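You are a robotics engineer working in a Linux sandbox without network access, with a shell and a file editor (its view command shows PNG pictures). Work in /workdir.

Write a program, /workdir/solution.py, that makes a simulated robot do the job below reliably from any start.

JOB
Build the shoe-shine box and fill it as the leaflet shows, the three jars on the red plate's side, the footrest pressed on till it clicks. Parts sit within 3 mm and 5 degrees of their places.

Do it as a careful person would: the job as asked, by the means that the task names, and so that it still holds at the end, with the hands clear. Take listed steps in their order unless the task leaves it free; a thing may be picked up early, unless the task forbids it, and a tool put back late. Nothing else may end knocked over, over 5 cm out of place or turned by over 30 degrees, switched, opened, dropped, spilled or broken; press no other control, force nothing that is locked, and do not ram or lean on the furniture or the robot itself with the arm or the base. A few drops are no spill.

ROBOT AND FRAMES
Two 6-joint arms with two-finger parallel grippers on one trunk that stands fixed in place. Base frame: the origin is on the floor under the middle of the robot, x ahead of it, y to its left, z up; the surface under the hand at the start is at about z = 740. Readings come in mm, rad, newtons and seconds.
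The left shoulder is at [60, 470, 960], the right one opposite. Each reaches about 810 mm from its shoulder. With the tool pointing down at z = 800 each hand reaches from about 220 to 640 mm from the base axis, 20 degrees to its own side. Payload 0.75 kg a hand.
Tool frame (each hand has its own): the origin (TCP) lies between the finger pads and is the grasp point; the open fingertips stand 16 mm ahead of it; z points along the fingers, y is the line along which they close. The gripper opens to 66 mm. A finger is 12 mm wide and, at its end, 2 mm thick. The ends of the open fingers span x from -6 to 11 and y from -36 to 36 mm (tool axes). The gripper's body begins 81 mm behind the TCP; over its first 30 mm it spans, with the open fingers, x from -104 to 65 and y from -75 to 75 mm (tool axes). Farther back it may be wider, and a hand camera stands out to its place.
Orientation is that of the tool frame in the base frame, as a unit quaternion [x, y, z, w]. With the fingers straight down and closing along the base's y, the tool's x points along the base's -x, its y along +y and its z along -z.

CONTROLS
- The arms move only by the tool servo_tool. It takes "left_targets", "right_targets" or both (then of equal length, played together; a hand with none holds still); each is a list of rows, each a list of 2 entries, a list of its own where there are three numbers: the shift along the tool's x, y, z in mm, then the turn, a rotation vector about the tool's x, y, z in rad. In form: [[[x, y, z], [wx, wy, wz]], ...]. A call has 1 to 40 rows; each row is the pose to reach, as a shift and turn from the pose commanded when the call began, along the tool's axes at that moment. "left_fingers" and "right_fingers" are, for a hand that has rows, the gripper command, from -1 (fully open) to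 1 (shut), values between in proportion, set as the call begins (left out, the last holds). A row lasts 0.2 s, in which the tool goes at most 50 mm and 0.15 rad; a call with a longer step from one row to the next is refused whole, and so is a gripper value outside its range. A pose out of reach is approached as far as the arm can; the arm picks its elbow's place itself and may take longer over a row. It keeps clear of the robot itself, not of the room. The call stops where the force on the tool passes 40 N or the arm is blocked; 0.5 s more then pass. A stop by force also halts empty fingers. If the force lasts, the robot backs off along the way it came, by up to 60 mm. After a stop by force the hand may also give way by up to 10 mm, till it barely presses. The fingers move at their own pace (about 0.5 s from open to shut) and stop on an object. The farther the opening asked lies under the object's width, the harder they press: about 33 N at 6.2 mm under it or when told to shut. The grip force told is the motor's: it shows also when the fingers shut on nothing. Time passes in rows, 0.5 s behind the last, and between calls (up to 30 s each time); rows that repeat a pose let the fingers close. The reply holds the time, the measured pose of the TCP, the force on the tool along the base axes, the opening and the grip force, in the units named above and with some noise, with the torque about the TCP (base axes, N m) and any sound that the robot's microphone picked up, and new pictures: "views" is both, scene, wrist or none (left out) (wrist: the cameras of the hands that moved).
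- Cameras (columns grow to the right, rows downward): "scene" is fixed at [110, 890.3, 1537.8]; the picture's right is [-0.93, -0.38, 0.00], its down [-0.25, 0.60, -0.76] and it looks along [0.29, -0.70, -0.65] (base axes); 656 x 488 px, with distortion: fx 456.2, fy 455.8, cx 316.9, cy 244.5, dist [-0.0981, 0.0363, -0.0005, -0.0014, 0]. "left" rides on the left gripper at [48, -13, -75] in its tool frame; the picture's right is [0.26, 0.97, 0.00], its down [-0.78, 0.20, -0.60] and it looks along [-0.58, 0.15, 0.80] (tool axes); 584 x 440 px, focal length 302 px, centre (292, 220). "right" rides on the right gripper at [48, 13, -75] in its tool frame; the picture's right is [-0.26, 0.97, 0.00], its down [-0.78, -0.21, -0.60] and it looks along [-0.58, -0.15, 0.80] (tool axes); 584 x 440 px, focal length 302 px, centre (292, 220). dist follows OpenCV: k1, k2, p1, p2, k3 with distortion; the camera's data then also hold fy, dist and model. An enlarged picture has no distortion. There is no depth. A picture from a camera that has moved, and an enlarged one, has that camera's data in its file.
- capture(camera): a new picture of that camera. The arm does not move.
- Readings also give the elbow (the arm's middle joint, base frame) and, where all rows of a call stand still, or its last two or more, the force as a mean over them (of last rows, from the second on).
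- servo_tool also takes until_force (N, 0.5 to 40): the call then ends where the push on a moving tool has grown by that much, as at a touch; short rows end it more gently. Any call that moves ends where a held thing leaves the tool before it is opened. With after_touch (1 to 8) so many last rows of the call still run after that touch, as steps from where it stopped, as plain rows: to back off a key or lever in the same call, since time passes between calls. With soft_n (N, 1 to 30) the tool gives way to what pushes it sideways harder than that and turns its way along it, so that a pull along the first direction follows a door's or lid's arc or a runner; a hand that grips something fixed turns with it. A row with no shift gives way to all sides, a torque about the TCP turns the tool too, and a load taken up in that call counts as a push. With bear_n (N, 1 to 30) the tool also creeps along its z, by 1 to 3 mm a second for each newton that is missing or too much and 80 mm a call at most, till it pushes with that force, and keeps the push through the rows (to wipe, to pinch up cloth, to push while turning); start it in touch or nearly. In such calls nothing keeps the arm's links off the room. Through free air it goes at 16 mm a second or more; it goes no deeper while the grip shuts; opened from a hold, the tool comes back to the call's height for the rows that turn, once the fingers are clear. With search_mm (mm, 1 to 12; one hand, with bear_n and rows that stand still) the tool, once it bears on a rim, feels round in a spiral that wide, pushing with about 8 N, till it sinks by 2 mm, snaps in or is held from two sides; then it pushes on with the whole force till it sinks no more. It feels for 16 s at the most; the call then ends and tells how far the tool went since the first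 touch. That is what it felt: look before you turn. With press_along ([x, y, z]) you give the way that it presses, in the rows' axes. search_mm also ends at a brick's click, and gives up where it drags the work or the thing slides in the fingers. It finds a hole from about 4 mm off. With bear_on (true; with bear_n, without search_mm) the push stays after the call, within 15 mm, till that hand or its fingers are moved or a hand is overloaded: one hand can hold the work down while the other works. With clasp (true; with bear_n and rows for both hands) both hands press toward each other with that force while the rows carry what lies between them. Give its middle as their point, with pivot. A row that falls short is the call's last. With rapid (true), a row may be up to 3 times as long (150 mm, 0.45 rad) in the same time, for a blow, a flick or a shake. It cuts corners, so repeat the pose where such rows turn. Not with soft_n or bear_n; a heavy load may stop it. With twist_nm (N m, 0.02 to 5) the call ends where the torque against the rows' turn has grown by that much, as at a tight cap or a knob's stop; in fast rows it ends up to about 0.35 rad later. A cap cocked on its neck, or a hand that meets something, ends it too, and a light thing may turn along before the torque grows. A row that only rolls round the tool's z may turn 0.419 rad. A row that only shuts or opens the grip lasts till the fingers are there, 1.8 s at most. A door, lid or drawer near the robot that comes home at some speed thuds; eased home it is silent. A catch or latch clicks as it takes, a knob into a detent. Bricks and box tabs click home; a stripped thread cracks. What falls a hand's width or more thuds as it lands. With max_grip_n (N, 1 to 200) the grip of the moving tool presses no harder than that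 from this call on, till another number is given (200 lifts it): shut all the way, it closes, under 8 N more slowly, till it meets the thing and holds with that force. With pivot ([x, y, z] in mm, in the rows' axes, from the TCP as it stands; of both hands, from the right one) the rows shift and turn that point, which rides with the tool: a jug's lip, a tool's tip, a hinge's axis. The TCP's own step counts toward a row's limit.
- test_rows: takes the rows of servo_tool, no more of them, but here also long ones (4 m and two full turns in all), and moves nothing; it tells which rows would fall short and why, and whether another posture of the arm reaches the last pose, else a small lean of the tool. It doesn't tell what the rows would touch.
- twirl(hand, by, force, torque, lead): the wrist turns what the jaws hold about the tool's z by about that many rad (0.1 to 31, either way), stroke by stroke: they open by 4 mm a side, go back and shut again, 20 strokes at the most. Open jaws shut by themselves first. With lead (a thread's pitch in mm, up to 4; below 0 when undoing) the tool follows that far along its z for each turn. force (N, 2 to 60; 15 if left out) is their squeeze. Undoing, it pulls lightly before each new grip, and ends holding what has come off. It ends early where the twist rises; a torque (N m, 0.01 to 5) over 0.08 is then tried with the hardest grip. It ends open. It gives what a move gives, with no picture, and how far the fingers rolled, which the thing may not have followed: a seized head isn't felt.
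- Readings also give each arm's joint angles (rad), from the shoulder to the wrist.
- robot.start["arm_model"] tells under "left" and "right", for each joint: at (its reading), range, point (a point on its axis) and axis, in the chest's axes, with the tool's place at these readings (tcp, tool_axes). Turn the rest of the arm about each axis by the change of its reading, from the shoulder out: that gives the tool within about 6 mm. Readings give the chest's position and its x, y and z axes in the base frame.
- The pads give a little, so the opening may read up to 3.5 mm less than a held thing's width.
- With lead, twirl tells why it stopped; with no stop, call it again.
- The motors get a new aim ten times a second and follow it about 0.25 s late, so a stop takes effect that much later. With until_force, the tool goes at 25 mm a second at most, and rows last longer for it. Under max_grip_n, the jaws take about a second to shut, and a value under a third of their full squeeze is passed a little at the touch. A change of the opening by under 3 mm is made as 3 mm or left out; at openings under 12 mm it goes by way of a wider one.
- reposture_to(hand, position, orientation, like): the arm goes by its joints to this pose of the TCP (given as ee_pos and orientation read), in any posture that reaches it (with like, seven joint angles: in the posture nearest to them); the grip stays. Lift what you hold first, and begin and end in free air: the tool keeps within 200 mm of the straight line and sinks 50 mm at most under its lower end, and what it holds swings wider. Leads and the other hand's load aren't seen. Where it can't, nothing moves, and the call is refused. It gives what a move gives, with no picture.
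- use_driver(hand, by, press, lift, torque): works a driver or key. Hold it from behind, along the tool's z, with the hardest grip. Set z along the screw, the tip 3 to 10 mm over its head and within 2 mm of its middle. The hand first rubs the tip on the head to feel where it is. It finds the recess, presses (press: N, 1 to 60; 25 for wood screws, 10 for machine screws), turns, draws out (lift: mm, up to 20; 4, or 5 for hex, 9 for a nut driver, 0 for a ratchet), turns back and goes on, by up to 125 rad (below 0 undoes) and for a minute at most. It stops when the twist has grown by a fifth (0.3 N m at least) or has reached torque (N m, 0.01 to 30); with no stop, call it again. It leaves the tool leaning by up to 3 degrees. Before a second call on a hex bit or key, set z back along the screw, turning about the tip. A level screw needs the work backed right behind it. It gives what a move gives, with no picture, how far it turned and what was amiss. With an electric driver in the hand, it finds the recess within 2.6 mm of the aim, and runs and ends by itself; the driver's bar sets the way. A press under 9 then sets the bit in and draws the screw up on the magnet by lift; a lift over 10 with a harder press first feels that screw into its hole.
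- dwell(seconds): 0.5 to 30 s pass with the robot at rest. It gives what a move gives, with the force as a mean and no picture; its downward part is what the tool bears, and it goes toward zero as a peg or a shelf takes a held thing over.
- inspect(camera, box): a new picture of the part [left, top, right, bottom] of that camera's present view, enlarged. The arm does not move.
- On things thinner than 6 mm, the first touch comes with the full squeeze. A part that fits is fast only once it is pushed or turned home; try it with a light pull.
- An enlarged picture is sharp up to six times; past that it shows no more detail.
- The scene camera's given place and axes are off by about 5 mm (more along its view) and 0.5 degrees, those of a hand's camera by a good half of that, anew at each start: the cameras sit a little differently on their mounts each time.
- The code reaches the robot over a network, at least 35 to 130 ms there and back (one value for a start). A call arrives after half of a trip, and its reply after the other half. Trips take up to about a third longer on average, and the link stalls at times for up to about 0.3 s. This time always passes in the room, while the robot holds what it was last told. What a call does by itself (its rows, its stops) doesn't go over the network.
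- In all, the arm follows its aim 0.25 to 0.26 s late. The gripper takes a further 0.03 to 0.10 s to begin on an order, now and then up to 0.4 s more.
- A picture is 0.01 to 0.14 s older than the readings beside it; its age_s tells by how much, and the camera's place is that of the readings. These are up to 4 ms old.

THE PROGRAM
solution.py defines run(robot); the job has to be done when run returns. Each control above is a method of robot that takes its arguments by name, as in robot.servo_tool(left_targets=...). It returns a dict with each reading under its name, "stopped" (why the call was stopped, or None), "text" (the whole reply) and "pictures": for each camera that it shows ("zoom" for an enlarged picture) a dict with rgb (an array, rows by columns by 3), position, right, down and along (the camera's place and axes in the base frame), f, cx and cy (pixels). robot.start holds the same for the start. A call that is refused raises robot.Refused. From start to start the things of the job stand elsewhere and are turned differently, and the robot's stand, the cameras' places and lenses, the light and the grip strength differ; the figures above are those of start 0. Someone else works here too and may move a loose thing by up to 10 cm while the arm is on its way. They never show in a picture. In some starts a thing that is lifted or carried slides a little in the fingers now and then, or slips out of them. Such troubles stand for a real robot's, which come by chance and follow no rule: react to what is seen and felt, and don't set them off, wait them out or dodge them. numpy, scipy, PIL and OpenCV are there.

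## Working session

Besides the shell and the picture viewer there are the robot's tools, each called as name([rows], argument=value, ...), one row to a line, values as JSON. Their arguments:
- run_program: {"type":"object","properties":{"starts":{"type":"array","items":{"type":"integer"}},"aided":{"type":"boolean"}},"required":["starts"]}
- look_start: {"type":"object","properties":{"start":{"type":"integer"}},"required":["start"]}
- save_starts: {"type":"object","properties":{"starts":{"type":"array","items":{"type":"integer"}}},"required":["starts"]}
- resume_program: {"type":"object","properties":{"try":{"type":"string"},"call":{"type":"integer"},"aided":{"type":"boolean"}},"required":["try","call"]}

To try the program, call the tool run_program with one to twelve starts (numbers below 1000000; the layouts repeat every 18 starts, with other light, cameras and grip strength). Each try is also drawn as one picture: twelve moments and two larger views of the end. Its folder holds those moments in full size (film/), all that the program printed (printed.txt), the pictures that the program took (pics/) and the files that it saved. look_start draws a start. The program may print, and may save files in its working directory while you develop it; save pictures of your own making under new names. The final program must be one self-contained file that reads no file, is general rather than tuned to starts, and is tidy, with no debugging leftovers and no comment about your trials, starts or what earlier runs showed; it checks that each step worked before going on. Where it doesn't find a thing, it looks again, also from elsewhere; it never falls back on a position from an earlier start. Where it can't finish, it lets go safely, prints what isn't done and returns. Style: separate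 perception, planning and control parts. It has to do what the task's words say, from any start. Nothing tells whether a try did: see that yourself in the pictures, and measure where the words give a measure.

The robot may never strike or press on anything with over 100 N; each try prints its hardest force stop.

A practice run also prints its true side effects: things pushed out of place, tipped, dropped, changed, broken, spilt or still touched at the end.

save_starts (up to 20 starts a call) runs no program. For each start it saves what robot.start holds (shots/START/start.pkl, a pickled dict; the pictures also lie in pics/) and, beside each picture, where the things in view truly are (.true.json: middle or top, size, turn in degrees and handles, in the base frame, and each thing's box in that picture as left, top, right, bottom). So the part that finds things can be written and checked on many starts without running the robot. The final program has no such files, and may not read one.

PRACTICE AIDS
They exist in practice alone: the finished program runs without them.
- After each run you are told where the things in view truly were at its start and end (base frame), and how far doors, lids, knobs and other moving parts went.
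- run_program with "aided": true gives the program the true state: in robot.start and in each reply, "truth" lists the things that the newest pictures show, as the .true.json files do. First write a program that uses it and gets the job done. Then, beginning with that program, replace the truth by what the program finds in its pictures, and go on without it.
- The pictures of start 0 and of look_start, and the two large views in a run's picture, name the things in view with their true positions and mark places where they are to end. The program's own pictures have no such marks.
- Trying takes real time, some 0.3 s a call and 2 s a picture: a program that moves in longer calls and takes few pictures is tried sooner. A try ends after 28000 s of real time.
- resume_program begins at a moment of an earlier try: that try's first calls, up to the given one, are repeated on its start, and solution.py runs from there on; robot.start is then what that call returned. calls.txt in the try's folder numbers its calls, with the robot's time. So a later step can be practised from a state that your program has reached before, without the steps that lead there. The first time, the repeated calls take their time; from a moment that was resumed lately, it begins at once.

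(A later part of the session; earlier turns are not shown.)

View /workdir/dev/v/a.png

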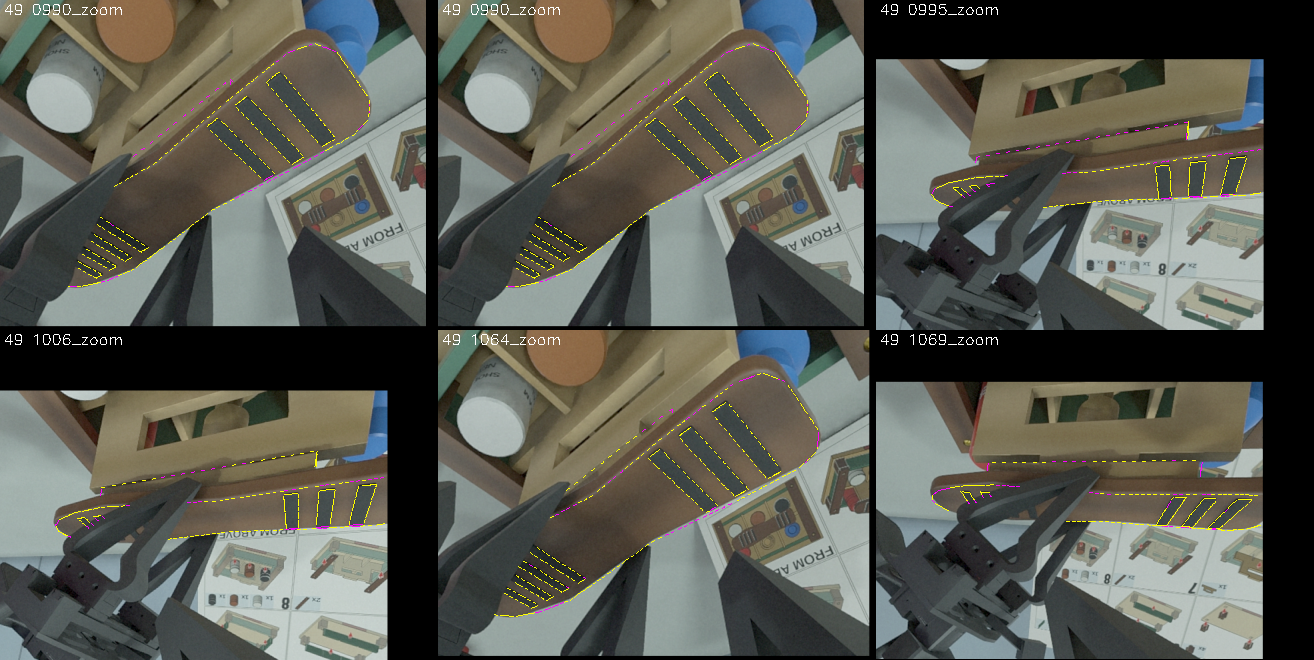

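```bash
cd /workdir; wc -l src/*; cat src/j_control.py src/k_moves.py
```

```text
   339 src/a_geometry.py
   151 src/b_robot.py
   174 src/c_parts.py
    92 src/d_belief.py
   347 src/e_vision.py
   356 src/f_search.py
   217 src/g_grasps.py
   210 src/h_planning.py
   276 src/i_transfer.py
   211 src/j_control.py
   432 src/k_moves.py
   128 src/l_fitting.py
   169 src/m_job.py
  3102 total


# ======================================================================================
# Control: the arms
# ======================================================================================

class Setback(Exception):
    """A step did not work; it may work when it is tried again."""


class Lost(Setback):
    """A thing is not where it was taken to be."""

    def __init__(self, body):
        super().__init__(f"the {body.kind.name} is not where it was")
        self.body = body


class Arm:
    """One arm, steered by its joints so that their sag and friction can be allowed for.

    With its elbow at less than STRETCHED rad, it takes longer to come to rest.
    """

    STEP, TURN, STRETCHED = 45.0, 0.14, 0.65
    STIFFNESS = vec(43, 265, 227, 10, 37, 10.4) * 1e3

    def __init__(self, rig, side):
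        self.rig, self.side = rig, side
        self.tool = Linkage(side)
        self.camera = Camera(CAMERA_MOUNT[side], self.tool)
        self.fingers = {sign: Body(FINGER[sign], parent=self.tool) for sign in (-1, 1)}
        self.links = {1: Body(UPPER_LINK), 2: Body(LOWER_LINK)}
        self.bodies = [*self.fingers.values(), Body(PALM, parent=self.tool), *self.links.values()]
        rig.belief.add(self.tool, Linkage.SPREAD)
        rig.belief.add(self.camera, spread(2.3, 2.3, 2.3, 0.18, 0.18, 0.18))
        self.aim, self.command, self.reply, self.heading = None, None, None, np.ones(6)
        self.trim = {1: np.zeros(6), -1: np.zeros(6)}
        self.gap, self.force, self.held, self.shut = FULL_GAP, np.zeros(3), None, False

    @property
    def q(self):
        return self.tool.q

    @property
    def grasp(self):
        """How the hand holds its thing now."""
        return Grasp(inverse(self.held.T), self.gap)

    def off(self, T):
        """How far the tool is from the place of a pose."""
        return norm((self.tool.T - T)[:3, 3])

    def note(self, reply):
        side = self.side
        q = np.delete(reply[side + "_joint angles"], 2)
        T = pose(Rotation.from_quat(reply[side + "_orientation"]).as_matrix(), reply[side + "_ee_pos"])
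        weight = 1 / vec(0.12, 0.12, 0.12, 1e-3, 1e-3, 1e-3)
        J = adjoint(inverse(T)) @ joint_motions(side, q) * weight[:, None]
        miss = untwist(inverse(tool_pose(side, q)) @ T) * weight
        self.tool.note(q + np.linalg.solve(J.T @ J + np.eye(6) / 4e-4 ** 2, J.T @ miss), self.rig.belief)
        self.gap, self.force = reply[side + "_finger_gap"], vec(*reply[side + "_ft_force"])
        for sign, finger in self.fingers.items():
            finger.T = shift(y=sign * self.gap / 2)
        frames = joint_frames(side, self.q + self.tool.offsets(self.q))
        for k, link in self.links.items():
            link.T = frames[k]

    def lag(self, q, heading):
        """How far each joint's aim has to lead it while it moves that way."""
        load = weight_torques(q)[1]
        middle = vec(0, -3.8 - 3 * load, -6.5, 0, -0.9, 0)
        half = vec(2.5, 10.8 + 1.3 * load, 6.5, 2.6, 3.4, 2.0)
        return 1e-3 * (middle + heading * half) + ((1 + heading) * self.trim[1] + (1 - heading) * self.trim[-1]) / 2

    def take_over(self):
        """Sets the robot's aim anew, after it has dropped the last one."""
        self.aim = self.q + self.lag(self.q, 0 * self.heading)
        T = tool_pose(self.side, self.aim)
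        self.command = pose(T[:3, :3], T[:3, 3].round(1))
        try:
            self.rig.call("reposture_to", hand=self.side, position=self.command[:3, 3].tolist(),
                          orientation=Rotation.from_matrix(T[:3, :3]).as_quat().tolist(),
                          like=np.insert(self.aim, 2, 0).tolist())
        except self.rig.robot.Refused:
            self.aim = self.q.copy()
            self.command = tool_pose(self.side, self.q)

    def send(self, aims, hold=1, **options):
        """Plays joint aims as rows; tells whether the arm went through all of them."""
        rows, last = [], self.aim
        for aim in aims:
            way = tool_pose(self.side, np.linspace(last, aim, 9))
            steps = np.array([untwist(T) for T in inverse(way[:-1]) @ way[1:]])
            count = int(8 * max(norm(steps[:, :3], 1).max() / self.STEP, norm(steps[:, 3:], 1).max() / self.TURN)) + 1
            rows += list(np.linspace(last, aim, count + 1)[1:])
            last = aim
        rows += [last] * (hold + 2 * (last[2] < self.STRETCHED))
        for first in range(0, len(rows), 40):
            batch = np.array(rows[first:first + 40])
            steps = np.array([untwist(T) for T in inverse(self.command) @ tool_pose(self.side, batch)])
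            steps = np.c_[steps[:, :3].round(1), steps[:, 3:].round(4)]
            options[self.side + "_targets"] = steps.reshape(-1, 2, 3).tolist()
            self.reply = self.rig.call("servo_tool", **options)
            self.aim, self.command = batch[-1], self.command @ twist(steps[-1])
            cut_short = self.reply["stopped"] or any("out of reach" in key for key in self.reply)
            if cut_short:
                self.take_over()
            for arm in self.rig.arms:
                if arm.held is not None and arm.gap < 2:
                    raise Lost(arm.held)
            if cut_short:
                return False
        return True

    def follow(self, path, free=True, hold=1, **options):
        """Moves through postures. After a `free` move, one that touched nothing, it learns the lags."""
        if self.aim is None:
            self.take_over()
        start, aims = self.q, []
        turning, aim = start.copy(), start + self.lag(start, self.heading)
        aim = self.aim.clip(aim - 0.02, aim + 0.02)
        for q in path:
            moves = (q - turning) * self.heading
            reverses = moves < -3e-4
            self.heading = np.where(reverses, -self.heading, self.heading)
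            if reverses.any():
                aims.append(np.where(reverses, turning + 0.7 * self.lag(turning, self.heading)
                                     + 0.3 * self.lag(turning, 0 * self.heading), aim))
            active = np.abs(moves) > 3e-4
            turning = np.where(active, q, turning)
            aim = np.where(active, q + self.lag(q, self.heading), aim)
            aims.append(aim)
        if not self.send(aims, hold, **options):
            return False
        if free:
            miss = (self.aim - self.q - self.lag(self.q, self.heading)).clip(-0.008, 0.008)
            gain = np.where(np.abs(self.q - start) > 1.5e-3, 0.3, 0.0)
            for way, trim in self.trim.items():
                trim += miss * gain * np.where(self.heading == way, 1.0, 0.2)
        return True

    def glide(self, *poses, step=8.0, **options):
        """Moves the tool in straight lines through some poses, as far as the joints allow."""
        path, last = [], self.tool.T
        for T in poses:
            way = untwist(inverse(last) @ T)
            count = int(max(norm(way[:3]), 100 * norm(way[3:])) / step) + 1
            path += [last @ twist(way * share) for share in np.arange(1, count + 1) / count]
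            last = T
        path = self.tool.readings_for(np.array(path))
        within = np.logical_and.accumulate(joint_room(path) > min(joint_room(self.q), 0) - 0.025)
        return self.follow(path[within], **options) and within.all()

    def reach(self, T, within, tries=3, **options):
        """Glides gently to a pose, and again while it is farther off than that; tells whether it stayed unhindered."""
        return all(self.off(T) < within or self.glide(T, step=3, **options) for _ in range(tries))

    def push(self, point, force):
        """Bears with a force on what the hand touches at a point; tells whether the robot went along."""
        J = joint_motions(self.side, self.q + self.tool.offsets(self.q))
        torques = J.T @ np.r_[force, np.cross(point, force)]
        aim = self.q + self.lag(self.q, np.tanh(torques / self.STIFFNESS / 0.005)) + torques / self.STIFFNESS
        return self.send(np.linspace(self.aim, aim, 4)[1:], hold=2)

    def strive(self, T):
        """Moves the aim on by most of what the tool lacks of a pose, so that its push builds up."""
        self.send([self.aim + 0.7 * (self.tool.readings_for(T) - self.q)])

    def relax(self):
        """Takes the aim back to where the arm is, so that it presses on nothing."""
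        self.send([self.q + self.lag(self.q, 0 * self.heading)])

    def grip(self, gap):
        """Sets the opening; at 0 the fingers shut with their full force."""
        if self.aim is None:
            self.take_over()
        if gap == 0 or self.shut or abs(gap - self.gap) > 1:
            self.shut = gap == 0
            self.send([self.aim], hold=2, **{self.side + "_fingers": round(1 - 2 * min(gap / FULL_GAP, 1), 3)})


class Rig:
    """The robot: its two arms and their cameras."""

    def __init__(self, robot):
        self.robot, self.belief, self.clicks = robot, Belief(), 0
        self.arms = [Arm(self, side) for side in SIDES]
        self.note(robot.start)

    def note(self, reply):
        self.clicks += any(word in str(reply.get("heard")) for word in ("snap", "click"))
        if "left_ee_pos" in reply:
            for arm in self.arms:
                arm.note(reply)

    def call(self, control, **arguments):
        reply = getattr(self.robot, control)(**arguments)
        self.note(reply)
        return reply

    def other(self, arm):
        return self.arms[arm is self.arms[0]]

    def picture(self, arm, box=None):
        """A picture from a hand's camera, or an enlarged one of the part `box` of its view."""
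        if box is None:
            data = self.call("capture", camera=arm.side)["pictures"][arm.side]
        else:
            data = self.call("inspect", camera=arm.side, box=box)["pictures"]["zoom"]
        return Picture(data, arm.camera, [*arm.fingers.values(), *self.other(arm).bodies])


# ======================================================================================
# Control: going and looking
# ======================================================================================

SURVEY = {
    "left": ((400, 100, 1020, -25, -10), (400, 130, 950, -40, 15), (300, 100, 1020, -25, -10), (400, 100, 960, 0, -25),
             (500, 220, 1020, -75, -10), (350, 340, 1020, -25, -25), (400, 520, 1020, -25, -25),
             (400, 520, 960, 0, -25), (550, 400, 960, 75, -25), (400, 340, 1020, 0, -25), (330, 200, 980, 5, 30)),
    "right": ((350, -80, 1020, 0, -10), (400, -60, 950, 40, 15), (300, -80, 1020, 25, -10), (500, -130, 980, 75, 5),
              (350, -260, 1020, 25, -10), (300, -260, 1020, -10, -10), (450, -320, 1020, 0, -25),
              (550, -320, 1020, 75, -10), (600, -440, 960, 75, -10), (570, -500, 960, 40, -5),
              (350, -440, 960, 25, -25)),
}


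def survey_postures(side):
    return np.array([joints_for(side, pose(tool_turn(heading * RAD, lean * RAD), place))
                     for *place, heading, lean in SURVEY[side]])


class Scout:
    """Moves the arms about the scene and keeps the scene up to date with their cameras."""

    def __init__(self, robot):
        self.rig = Rig(robot)
        self.belief, self.arms = self.rig.belief, self.rig.arms
        self.scene = Scene(self.belief)
        self.planner = Planner(self.rig, self.scene)

    def try_go(self, arm, posture):
        for margin in (14.0, 7.0):
            path = self.planner.route(arm, posture, margin)
            if path is not None:
                return arm.follow(path)
        return False

    def go(self, arm, T, alone=True):
        """Takes the tool to a pose, moving the other arm out of the way if need be."""
        other, posture = self.rig.other(arm), arm.tool.readings_for(T)
        ways = np.linspace(arm.q, posture, 12)
        if alone and other.held is None and Space(other.bodies, ()).arm(arm, ways).min() < 20:
            self.park(other)
        if not (self.try_go(arm, posture) or self.try_go(arm, posture)):
            raise Setback(f"the {arm.side} arm finds no way")

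    def park(self, arm):
        posture = joints_for(arm.side, pose(FINGERS_DOWN, (330, -HANDED[arm.side] * 450, 1030)))
        if norm(arm.q - posture) > 0.1:
            self.try_go(arm, posture)

    def look(self, arm, bodies, focus=None):
        """Takes a picture, enlarged round the points `focus` if given, and fits the bodies to it.

        Gives the picture and those of the bodies that it showed.
        """
        picture = self.rig.picture(arm, None if focus is None else View(arm.camera, []).frame(focus))
        seen = [body for body in bodies if self.scene.see(body, picture, body.slack())]
        if self.scene.floor.misses > 2:
            raise Lost(self.scene.floor)
        return picture, seen

    def shoot(self, arm, postures):
        """Pictures, one after another, from those of some postures that the arm gets to."""
        if len(postures):
            self.park(self.rig.other(arm))
        for posture in postures:
            if self.try_go(arm, posture):
                arm.grip(FULL_GAP)
                yield self.rig.picture(arm)

    def fit_floor(self, arm, shots, anew):
        """Takes in the floor as it shows in some shots; gives the share of its edges that fit."""
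        floor, fitting, expected = self.scene.floor, 0, 0
        for n, (q, picture) in enumerate(shots):
            arm.tool.note(q, self.belief)
            if anew and n == 0:
                self.scene.locate_floor([picture])
            match = self.scene.see(floor, picture, least=0.5)
            fitting += match.support * match.count if match else 0
            expected += match.count if match else len(Edges(picture, floor, self.scene.things, floor))
        return fitting / (expected + 40)

    def calibrate(self, arm, shots, floor_known):
        """Learns an arm's errors from the floor in its shots, each a posture and a picture.

        One false match would mislead all later ones, so it begins with different shots till they agree.
        """
        now, before, best = arm.q, self.belief.save(), (0.25, self.belief.save())
        for anew, first in itertools.product((False, True)[not floor_known:], range(min(len(shots), 4))):
            self.belief.restore(before)
            agreement = self.fit_floor(arm, shots[first:] + shots[:first], anew)
            say('calibrate', arm.side, anew, first, '%.2f' % agreement)
            if agreement > best[0] + 0.1 * (anew and floor_known):
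                best = agreement, self.belief.save()
            if agreement > 0.6:
                break
        self.belief.restore(best[1])
        for q, picture in shots:
            arm.tool.note(q, self.belief)
< truncated lines 328-364 >
...ctures, (place[:2] - 170, place[:2] + 170), 0.4, hints)
        if thorough or scene.missing(NEEDED):
            more = self.collect(lambda arm: survey_postures(arm.side) + self.planner.rng.normal(size=6) * 0.05)
            scene.review(more)
            pictures += more
            dump((self, pictures), 'search%d.pkl' % REC.n)
            scene.find_strays(pictures, TABLE_AREA, 0.28, hints)
        say('searched', {k.name: n for k, n in scene.missing(NEEDED).items()}, [(b.kind.name, untwist(b.world())) for b in scene.things[-1:]])
        for picture in pictures:
            self.belief.remove(picture.camera)

    def find_plate(self):
        """Looks at the floor's near side, and turns its frame so that the red plate is at -y."""
        floor = self.scene.floor
        if floor.world()[0, 1] < 0:
            self.belief.turn(floor, pose(rot_z(np.pi)))
        side = np.array([(x, -98, z) for x in np.linspace(-35, 35, 15) for z in (-5, -8, -11)])
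        for arm, back in itertools.product(self.arms, (60, 30)):
            spot = apply(floor.world(), (0, -98, 0)) + (-back, -40 * HANDED[arm.side], 150)
            try:
                self.go(arm, pose(tool_turn(20 * RAD * HANDED[arm.side], 15 * RAD), spot))
            except Setback:
                continue
            if not self.look(arm, [floor])[1]:
                continue
            points = apply(floor.world(), side)
            picture, _ = self.look(arm, [], points)
            points = points[picture.shows(points, self.scene.things, floor)]
            if len(points) > 10:
                tints = picture.tint(picture.sample(picture.project(points[None])[0]))
                red, tan = (colour_share(colour, tints).mean() for colour in ("red", "tan"))
                if abs(red - tan) > 0.3:
                    self.belief.turn(floor, pose(rot_z(np.pi * (tan > red))))
                    return
        raise Lost(floor)


class Watch:
    """The free hand's camera, kept on a thing that the other hand brings to its `mates`."""

    def __init__(self, scout, holder, mates, points, last):
        self.scout, self.holder, self.body, self.points = scout, holder, holder.held, points
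        lookout = Lookout(scout.planner, holder, mates, points, last)
        self.arm, self.subjects, self.postures = lookout.arm, lookout.subjects, iter(lookout)
        self.arm.grip(FULL_GAP)

    def _shows_it(self):
        focus = np.r_[self.points, apply(self.body.world(), self.body.shape.spots)]
        return self.body in self.scout.look(self.arm, self.subjects, focus)[1]

    def look_anew(self, times=1):
        """Looks from further viewpoints, until so many have shown the thing."""
        for posture in itertools.islice(self.postures, times + 3):
            times -= self.scout.try_go(self.arm, posture) and self._shows_it()
            if not times:
                return True
        return self.body in self.scout.look(self.holder, self.subjects)[1]

    def look(self):
        """Looks again after a move that may have knocked the thing; tells whether it was seen."""
        if self.holder.held is self.body:
            self.scout.belief.loosen(self.body, swivel(self.body))
        elif not self.body.kind.round:
            self.scout.belief.loosen(self.body, wobble(self.body, 1.0))
        return self._shows_it() or self.look_anew()


# ======================================================================================
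# Control: taking, carrying and leaving things
# ======================================================================================

class Mover(Scout):
    def reaches(self, arm, T):
        posture = arm.tool.readings_for(T)
        return joint_room(posture) > 0 and Space(self.planner.standing()).arm(arm, posture[None])[0] > 8

    def sight_on(self, arm, body, grasp):
        """Brings the hand before a thing, looking at it on the way."""
        for back in (2.2 * BACK_OFF, BACK_OFF):
            stop = body.world() @ grasp.T @ shift(z=-back)
            if back > BACK_OFF and not self.reaches(arm, stop):
                continue
            self.go(arm, stop)
            picture, seen = self.look(arm, [body])
            if not seen and (back == BACK_OFF or in_sight(body, picture, self.scene.things)[1] > 0.3):
                raise Lost(body)
            if seen and norm((inverse(stop) @ body.world() @ grasp.T)[:2, 3]) > 12:
                raise Setback(f"the {body.kind.name} has moved")
            if seen and not self.scene.check_turn(body, picture):
                raise Setback(f"the {body.kind.name} is turned otherwise")

    def close_in(self, arm, body, grasp):
        """Brings the open fingers round a thing: aims them just before it, then goes in straight."""
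        backs = np.linspace(BACK_OFF, 0, 16)
        way, wide = body.world() @ grasp.T @ shift(z=-backs), min(FULL_GAP, grasp.opening + 10)
        roomy = Space([b for b in self.scene.things if b is not body]).hand(way[::3], wide).min() > 7
        before = backs[max(0, np.argmin(Space([body], ()).hand(way, 0) > 5) - 1)]
        arm.grip(wide if roomy else grasp.opening)
        self.sight_on(arm, body, grasp)
        unhindered = arm.reach(body.world() @ grasp.T @ shift(z=-before), 1.5)
        unhindered = unhindered and arm.glide(body.world() @ grasp.T, step=4)
        if unhindered:
            self.look(arm, [body])
        goal = body.world() @ grasp.T
        if not (unhindered and arm.reach(goal, 1.5, 2) and arm.reach(goal, 3.0) and arm.off(goal) < 6):
            self.withdraw(arm, arm.gap)
            raise Setback(f"the hand does not get round the {body.kind.name}")

    def take(self, arm, body, grasp):
        """Takes hold of a thing, which may be in the other hand."""
        self.close_in(arm, body, grasp)
        opening = arm.gap
        arm.grip(0)
        if not max(2, 0.75 * grasp.width - 3) < arm.gap < grasp.width + 3.5:
            self.withdraw(arm, opening)
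            raise Lost(body)
        self.belief.attach(body, arm.tool)
        self.belief.loosen(body, leeway(0.7, 1.5, 0.7, 1.5, 1.5, 2.5, at=grasp.T))
        arm.held = body
        if body.kind.round:
            self.belief.turn(body, pose(rot_z(np.arctan2(-body.T[1, 0], body.T[1, 1]))))

    def check_hold(self, arm):
        """Looks how the thing sits in the hand, where it may have slid down or swung round."""
        body, tool = arm.held, arm.tool.T
        picture, _ = self.look(arm, [self.scene.floor])
        down, pad = -unit(tool[2, :3] * (1, 0, 1)), shift(2.5, 0, 11)
        starts = [tool @ pad @ pose(rot_y(angle * RAD), slide * down) @ inverse(pad) @ body.T
                  for slide, angle in itertools.product((0, 11, 22), (0, -15, 15, -35, 35)) if slide or angle]
        if not self.scene.see(body, picture, body.slack(), starts):
            self.belief.loosen(body, swivel(body, 2))
        elif not self.scene.check_turn(body, picture):
            raise Setback(f"the {body.kind.name} is turned otherwise")

    def pick(self, arm, body, grasp):
        self.park(self.rig.other(arm))
        self.take(arm, body, grasp)
        arm.glide(shift(z=40) @ arm.tool.T, free=False)
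        self.check_hold(arm)

    def withdraw(self, arm, opening):
        arm.grip(opening)
        arm.glide(arm.tool.T @ shift(z=-BACK_OFF), free=False)

    def let_go(self, arm, support, pressing=True):
        """Leaves the held thing on its support (None: the table) and draws the hand back."""
        if pressing:
            arm.relax()
        body, arm.held = arm.held, None
        self.belief.attach(body, support)
        if body.kind.round and support is not None:
            self.scene.stand(body)
        else:
            body.put(righted(body) if body.kind.round and tilt_of(body.world()) < 0.3 else body.world())
            self.belief.loosen(body, leeway(0.7, 0.7, 0.5, 1, 1, 1))
        self.withdraw(arm, arm.gap + 14)

    def lift_clear(self, arm):
        """Raises a low hand straight up, as far as there is room above it."""
        apart = [b for b in self.planner.standing() if Space([b], ()).arm(arm, arm.q[None])[0] > 3]
        poses = shift(z=np.arange(5, 60, 5)) @ arm.tool.T
        free = np.logical_and.accumulate(Space(apart, ()).arm(arm, arm.tool.readings_for(poses)) > 2)
        if arm.tool.T[2, 3] < TABLE_Z + 230 and free.any():
            arm.glide(poses[free][-1], free=False)

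    def require_room(self, arm, place, rise):
        """Makes sure that the hand, as it holds its thing now, can leave it at a pose in the floor's frame."""
        places = self.scene.floor.world() @ place[None]
        if stop_costs(arm, places, [arm.grasp], rise, Space(self.planner.standing()), AT_LAST).min() == np.inf:
            raise Setback(f"the {arm.held.kind.name} has slid in the fingers")

    def bring(self, arm, place, rise, height, mates, points):
        """Carries the held thing to some height over a pose in the floor's frame; gives a watch on it."""
        body, floor = arm.held, self.scene.floor
        self.go(arm, self.tool_over(arm, place, height))
        self.check_hold(arm)
        self.require_room(arm, place, rise)
        watch = Watch(self, arm, mates, apply(floor.world(), points), self.tool_over(arm, place, 0))
        if not watch.look_anew():
            raise Setback(f"the {body.kind.name} cannot be made out in the hand")
        return watch

    def touch_down(self, arm, T, depths):
        """Lowers the tool to ever greater depths under a pose, until it stays behind."""
        for depth in depths:
            if not arm.glide(shift(z=-depth) @ T, step=3, free=False) or arm.tool.T[2, 3] > T[2, 3] - depth + 2:
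                break

    def tool_over(self, arm, place, height):
        """The tool's pose that holds its thing so high over a pose in the floor's frame."""
        return shift(z=height) @ self.scene.floor.world() @ place @ inverse(arm.held.T)

    def lower_over(self, arm, place, rise):
        """Brings the held thing down to just over a pose in the floor's frame; gives a watch on it."""
        watch = self.bring(arm, place, rise, rise + 12, [self.scene.floor], apply(place, [arm.held.shape.middle]))
        watch.look_anew()
        arm.glide(self.tool_over(arm, place, rise + 6), self.tool_over(arm, place, 7), step=5, free=False)
        watch.look()
        if (arm.tool.T - self.tool_over(arm, place, 0))[2, 3] > 16:
            raise Setback(f"the {arm.held.kind.name} does not go down")
        return watch

    def set_down(self, arm, place, rise):
        """Leaves the held thing at about a pose, given in the base frame."""
        place = inverse(self.scene.floor.world()) @ place
        self.lower_over(arm, place, rise)
        arm.glide(self.tool_over(arm, place, 4), step=3, free=False)
        self.touch_down(arm, self.tool_over(arm, place, 0), (2, 5, 8, 11))
        self.let_go(arm, None)

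    def stand_in(self, arm, place, rise):
        """Aims a round thing at its place from a hair above it, or above what holds it up, and lets it go.

        Gives a watch on it.
        """
        watch, height, heights = self.lower_over(arm, place, rise), 1.5, []
        for k in range(12):
            arm.glide(self.tool_over(arm, place, height), step=3)
            off = apply(inverse(self.scene.floor.world()), arm.held.world()[:3, 3]) - place[:3, 3]
            if norm(off[:2]) < 0.55 + 0.06 * k and off[2] < height + 1.3:
                break
            heights.append(off[2])
            if k > 1 and min(heights[-3:]) > height + 1.3:
                height = min(heights[-3:]) + 1.2
        say('stand', k, off, 'tilt %.1f' % (tilt_of(arm.held.world()) / RAD))
        self.let_go(arm, self.scene.floor, pressing=False)
        return watch

    def put_away(self, arm):
        """Sets the held thing down at a free spot or, failing that, on whatever lies below it."""
        try:
            stage = Transfer(self.planner, arm.held, None).best_stage(arm)[1]
            if stage is None:
                raise Setback(f"there is no place for the {arm.held.kind.name}")
            self.set_down(arm, stage, STAGE_RISE)
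        except Lost:
            raise
        except Setback:
            lowest = apply(arm.held.world(), np.vstack(arm.held.shape.corners))[:, 2].min()
            self.touch_down(arm, arm.tool.T, np.arange(6, lowest - TABLE_Z + 25, 6))
            self.let_go(arm, None)

    def hand_over(self, giver, grasp, meeting):
        body = giver.held
        self.go(giver, meeting)
        self.check_hold(giver)
        self.take(self.rig.other(giver), body, grasp)
        giver.held = None
        self.withdraw(giver, giver.gap + 14)
        self.check_hold(self.rig.other(giver))

    def move_aside(self, body, places):
        """Takes a thing and sets it down at one of some places, the first ones being better."""
        cost, arm, grasp, place = side_move(self.planner, body, places)
        if cost == np.inf:
            raise Setback(f"the {body.kind.name} cannot be moved aside")
        self.pick(arm, body, grasp)
        self.set_down(arm, place, 20)

    def hook_in(self, arm):
        """Puts the shut fingertips into a near hole of the floor; gives the tool's pose there."""
        floor, hook = self.scene.floor, self.planner.hook(arm)
        arm.grip(FULL_GAP / 2)
        self.go(arm, shift(z=40) @ floor.world() @ hook, alone=False)
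        if not self.look(arm, [floor])[1]:
            raise Lost(floor)
        arm.grip(0)
        for _ in range(5):
            arm.reach(shift(z=11) @ floor.world() @ hook, 1.5)
            arm.glide(floor.world() @ hook, step=3, free=False)
            if (arm.tool.T - floor.world() @ hook)[2, 3] < 3:
                return floor.world() @ hook
        raise Setback("the fingertips do not go into the floor's hole")

    def drag_floor(self, offset):
        """Draws the bare floor along with the shut fingertips in its two near holes."""
        floor, length, way = self.scene.floor, norm(offset), unit(offset)
        hooks = {arm: self.hook_in(arm) for arm in self.arms}
        for _ in range(int(length / 3) + 10):
            gone = min((arm.tool.T - hooks[arm])[:2, 3] @ way for arm in self.arms)
            if gone > length + 1:
                break
            for arm in self.arms:
                arm.strive(shift(*way * min(gone + 6, length + 5)) @ hooks[arm])
        say('drag', [(arm.tool.T - hooks[arm])[:3, 3] for arm in self.arms], [a.force for a in self.arms])
        for arm in self.arms:
            arm.relax()
        self.belief.loosen(floor, leeway(3, 3, 0.1, 0.05, 0.05, 1.5))
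        drawn = np.mean([(arm.tool.T - hooks[arm])[:2, 3] for arm in self.arms], axis=0) - 2 * way
        floor.put(shift(*drawn) @ floor.T)
        for arm in self.arms:
            arm.glide(shift(z=70) @ arm.tool.T, free=False)
            arm.grip(FULL_GAP)
        if not all([self.look(arm, [floor])[1] for arm in self.arms]):
            raise Lost(floor)
```

```bash
cd /workdir; cat src/l_fitting.py src/m_job.py
```

```text
# ======================================================================================
# Control: fitting a part
# ======================================================================================

class Fitting:
    """Lowers a held part into its mates by light pecks, each from a hover that is well aimed.

    A board goes in one end ahead, and is kept away from the back of the groove that it is to enter.
    """

    HOVER = 2.5

    def __init__(self, mover, box, arm, goal):
        self.mover, self.box, self.arm, self.goal, self.body = mover, box, arm, goal, arm.held
        self.board, self.mates = goal.kind in BOARDS, [mate.body for mate in box.mates(goal)]
        self.dip, self.inside = (4.2, 2.2) if self.board else (0.0, 4.5)
        self.spare = self.board * (2.0 if goal.mate is POST else 1.3)
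        self.seated, self.clicks = goal.rise - (2.8 if goal.kind is FOOTREST else 1.6), arm.rig.clicks
        self.lead = int(inverse(self.body.T)[0, 3] < 0)
        self.lean, self.aside, self.watch = np.zeros((2, 3)), np.zeros((2, 3)), None

    def depths(self):
        """How far each end of the part is down in its mate."""
        return self.goal.rise - self.box.misfit(self.goal, self.body)[:, 2]

    def tool_at(self, depth):
        """The tool's pose that holds the part's middle so far down in its mates."""
        ends = self.lean * ramp(depth, 30, 10) + self.aside
        part = upright(*ends.mean(0)[:2], self.goal.rise - depth, (ends[1, 1] - ends[0, 1]) / (2 * self.goal.span))
        dip = (2 * self.lead - 1) * self.dip * ramp(depth, 20, 9)
        return self.box.place(self.goal) @ part @ pose(rot_y(dip / self.goal.span)) @ inverse(self.body.T)

    def off(self, depth):
        """How far the part's ends are from where they are to be at that depth."""
        back = inverse(self.box.place(self.goal))
        return apply(back @ self.body.world(), self.goal.ends) - apply(back @ self.tool_at(depth) @ self.body.T, self.goal.ends)

    def approach(self):
        """Brings the part just over its place, and measures how it and its mates stand."""
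        goal, scene = self.goal, self.box.scene
        for mate in self.mates:
            scene.settle(mate, 0.9)
        self.watch = self.mover.bring(self.arm, goal.T, goal.rise, goal.rise + 24, self.mates or [scene.floor] * 2,
                                      apply(goal.T, goal.mouths))
        for height in (11, 6):
            self.arm.glide(self.tool_at(-self.dip - height), step=3)
        if not (self.watch.look() and self.watch.look_anew()):
            raise Setback(f"the {self.body.kind.name} cannot be made out in the hand")

    def hover(self, depth, ends, free):
        """Holds the part at a depth, with some of its ends well aimed."""
        for k in range(7 if free else 4):
            unhindered = self.arm.glide(self.tool_at(depth), step=3, free=free)
            x, y, z = np.abs(self.off(depth)[ends]).max(0)
            miss = max(x - self.spare / 3, y, z / 4) / (2.5 if self.goal.kind is RAIL else 1)
            if miss < 0.35 + (0.05 if free else 0.1) * k or not unhindered:
                break
        say('   hover', k, self.off(depth).ravel().round(1), 'aside', self.aside[:, :2].ravel().round(1), 'lean', self.lean[:, :2].ravel().round(1))
        if miss > 5:
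            raise Setback(f"the {self.body.kind.name} cannot be brought over its place")

    def press(self, depth):
        """Lowers the part to a depth, or pushes lightly if it doesn't get there."""
        for beyond in (0.0, 1.5, 3.0):
            self.arm.glide(self.tool_at(depth + beyond), step=3, free=False)
            if self.off(depth)[:, 2].mean() < 1.0:
                break

    def peck(self, caught, stuck):
        """One try to get further down; the more often the part has caught, the more it dodges."""
        depths = self.depths()
        out = depths < self.inside
        dodge = np.clip(0.3 * (caught - 1), 0, 1.5) * vec(np.cos(2.4 * caught) * (not self.board), np.sin(2.4 * caught), 0)
        self.aside = np.outer(out if out.any() else (stuck, stuck), dodge)
        if out.all():
            self.lean = self.box.lean(self.goal)
            self.aside[:, 0] -= (2 * self.lead - 1) * self.spare
            self.hover(-self.HOVER - self.dip, [self.lead] if self.board else [0, 1], True)
            self.press(self.inside + 2 - self.dip)
        elif out.any():
            self.lead = int(out[0])
            self.aside[:, 0] += (2 * self.lead - 1) * self.spare * 0.7
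            self.hover(self.dip - self.HOVER, out, False)
            self.press(self.inside + 2 + self.dip)
        else:
            if stuck:
                self.hover(depths.mean() - self.HOVER, [0, 1], False)
            self.press(min(depths.mean() + (4 if stuck else 12), self.goal.rise + 1.5))

    def clicked(self):
        return self.goal.kind is FOOTREST and self.arm.rig.clicks > self.clicks

    def press_home(self):
        """Bears on the part ever harder, until it clicks or is seen to be right down after the hardest push."""
        point, start = self.box.place(self.goal)[:3, 3], self.arm.tool.T[:3, 3]
        for force in (10, 14, 18, 23, 28, 33):
            if self.clicked() or norm(self.arm.tool.T[:3, 3] - start) > 6 or not self.arm.push(point, -force * UP):
                break
            say('push', force, self.arm.force, self.depths())
        self.arm.relax()
        if not (self.clicked() or (self.watch.look() and self.depths().mean() > self.goal.rise - 0.6)):
            raise Setback(f"the {self.body.kind.name} does not click")

    def lower(self):
        """Works the part down to its seat."""
        caught = 0
        for _ in range(24):
            before = self.depths()
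            self.peck(caught, caught > 0)
            say('   at', self.box.misfit(self.goal, self.body).ravel().round(1))
            seen = self.watch.look()
            depths, astray = self.depths(), np.abs((self.box.misfit(self.goal, self.body) - self.lean)[:, 1]).max()
            say(self.goal.kind.name, self.box.misfit(self.goal, self.body).ravel().round(1), self.arm.force, 'hand', (untwist(self.body.T)/spread(1,1,1,1,1,1)).round(1))
            if self.clicked() or (seen and astray < 6 and depths.min() > self.seated):
                return
            if not seen or caught > 5 or astray > 6:
                break
            entered = (depths >= self.inside).sum() > (before >= self.inside).sum()
            deeper = before.min() >= self.inside and depths.min() > before.min() + 2
            caught = 0 if entered or deeper else caught + 1
            if caught % 3 == 2:
                self.mover.require_room(self.arm, self.goal.T, 0)
                self.watch.look_anew()
        for mate in self.mates:
            self.box.scene.settle(mate, 0.0)
        raise Setback(f"the {self.body.kind.name} does not go in")


# ======================================================================================
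# The job
# ======================================================================================

class Builder(Mover):
    """Builds and fills the box, step by step."""

    def __init__(self, robot):
        super().__init__(robot)
        self.box, self.transfer, self.patience = Box(self.scene), None, 30

    def clear_way(self, goals):
        """Moves a thing aside that keeps the hands from one that is wanted for some goals."""
        blocker = hindrance(self.planner, self.box, goals)
        if blocker is None:
            raise Setback(f"there is no way to take the {goals[0].kind.name}")
        say('NOTE aside', blocker.kind.name)
        self.box.release(blocker)
        self.move_aside(blocker, self.planner.free_places(blocker))

    def begin(self):
        """Picks a thing up for the best transfer that leaves a way for the step's rest, or clears the way to one."""
        goals, self.transfer = self.box.open_goals(), None
        options = starts(self.planner, self.box, goals)
        first = next(options, None)
        if first is None:
            if not self.box.make_do(goals):
                self.clear_way(goals)
            return
        sound = (start for start in itertools.chain([first], options) if leaves_a_way(self.planner, self.box, goals, start[2]))
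        arm, grasp, self.transfer = next(sound, first)
        say('pick', self.transfer.body.kind.name, arm.side, untwist(grasp.T))
        self.pick(arm, self.transfer.body, grasp)

    def place(self, arm, goal, turn):
        """Puts the held thing in at its goal, lets go and checks that it sits there."""
        body, back = arm.held, pose(rot_z(-yaw_of(turn)))
        self.belief.turn(body, back)
        if goal.kind.round:
            watch = self.stand_in(arm, goal.T @ turn @ back, goal.rise)
        else:
            fitting = Fitting(self, self.box, arm, goal)
            fitting.approach()
            fitting.lower()
            if goal.kind is FOOTREST:
                fitting.press_home()
                self.box.clicked = True
            watch = fitting.watch
            self.let_go(arm, self.scene.floor)
        seen = watch.look() and (self.box.sits(goal, body) or watch.look_anew())
        say('left', seen, '%.1f mm %.1f deg' % self.box.error(goal, body))
        if not (seen and self.box.sits(goal, body)):
            self.box.release(body)
            raise Setback(f"the {body.kind.name} does not sit right") if seen else Lost(body)
        self.box.fill(goal, body)

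    def advance(self):
        """Makes one move toward filling the next goal."""
        arm = next((arm for arm in self.arms if arm.held is not None), None)
        if arm is None:
            self.begin()
            return
        body, goal = arm.held, self.transfer.goal
        transfer = Transfer(self.planner, body, goal)
        move, detail = transfer.next_move(arm) if goal in self.box.open_goals() else (None, None)
        say(move)
        if move == "place":
            self.place(arm, goal, detail)
        elif move == "stage":
            self.set_down(arm, detail, STAGE_RISE)
        elif move == "hand over":
            self.hand_over(arm, *detail)
        else:
            self.put_away(arm)
            raise Lost(body)

    def make_room(self):
        """Draws the floor nearer if some of the box would be out of reach."""
        offset, in_the_way = floor_move(self.arms, self.scene, self.box.goals)
        say('floor move', offset, len(in_the_way))
        for body in in_the_way:
            self.move_aside(body, shift(*offset) @ body.world()[None])
        if offset.any():
            self.drag_floor(offset)

    def take_stock(self, place, thorough=False):
        self.search(place, self.box.open_places, thorough)
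        self.box.take_stock()

    def recover(self, setback, count):
        """Gets clear after the `count`th setback in a row, and looks again where there is doubt."""
        lost, floor = getattr(setback, "body", None), self.scene.floor
        place, afresh = (lost or floor).world()[:3, 3], count % 3 == 0
        if lost is not floor and lost in self.scene.things:
            self.scene.forget(lost)
        for arm in self.arms:
            if arm.held is lost:
                arm.held = None
            if arm.shut:
                self.lift_clear(arm)
        for arm in self.arms:
            if arm.held is not None and (afresh or self.transfer is None) and lost is not floor:
                self.put_away(arm)
        if lost is not None or afresh or self.scene.missing(NEEDED):
            self.take_stock(place, thorough=count > 2 and count % 2 == 0)

    def persist(self, action, done=None):
        """Repeats an action, getting over its setbacks, until it went through and `done()` holds."""
        setback, count = None, 0
        for _ in range(24):
            try:
                self.planner.whim, self.planner.daring = min(count, 3), min(0.7 * count, 2.5)
                if setback is not None:
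                    self.recover(setback, count)
                setback = None
                if done is None or not done():
                    action()
                if done is None or done():
                    return
            except Setback as trouble:
                say('SETBACK', trouble)
                setback, count, self.patience = trouble, count + 1, self.patience - 1
                if count > 9 or self.patience < 0:
                    raise
        raise Setback("the work does not get on")

    def prepare(self):
        """Finds all the things and the red plate, and brings the floor into reach."""
        self.survey()
        say('missing', {k.name: n for k, n in self.scene.missing(KIT).items()})
        if self.scene.missing(NEEDED):
            self.take_stock(self.scene.floor.world()[:3, 3], thorough=True)
        self.persist(self.find_plate)
        checkpoint(self, 'surveyed')
        self.persist(self.make_room)

    def build(self):
        """Fills the goals in their order, with a look at the whole before the last one and after it."""
        checks = 0
        while goals := self.box.open_goals():
            self.persist(self.advance, lambda: any(goal.body for goal in goals))
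            progress(self)
            if all(goal.body for goal in self.box.goals[:-1]) and checks < 6:
                checks += 1
                self.persist(lambda: self.take_stock(self.scene.floor.world()[:3, 3]))
                say('final', [(g.kind.name[:5], '%.1f/%.1f' % self.box.error(g, g.body)) for g in self.box.goals if g.body])

    def finish(self):
        """Leaves what the hands still hold, draws them clear and tells what is not done."""
        for arm in self.arms:
            with contextlib.suppress(Setback):
                if arm.held is not None:
                    self.put_away(arm)
            arm.held = None
            self.park(arm)
        undone = [goal.kind.name for goal in self.box.goals if goal.body is None]
        print("Not done: " + ", ".join(undone) + "." if undone else "The box is built and filled.")


def run(robot):
    builder = Builder(robot)
    try:
        builder.prepare()
        builder.build()
    except (Setback, robot.Refused) as setback:
        print(f"Stopped: {setback}.")
    builder.finish()
```

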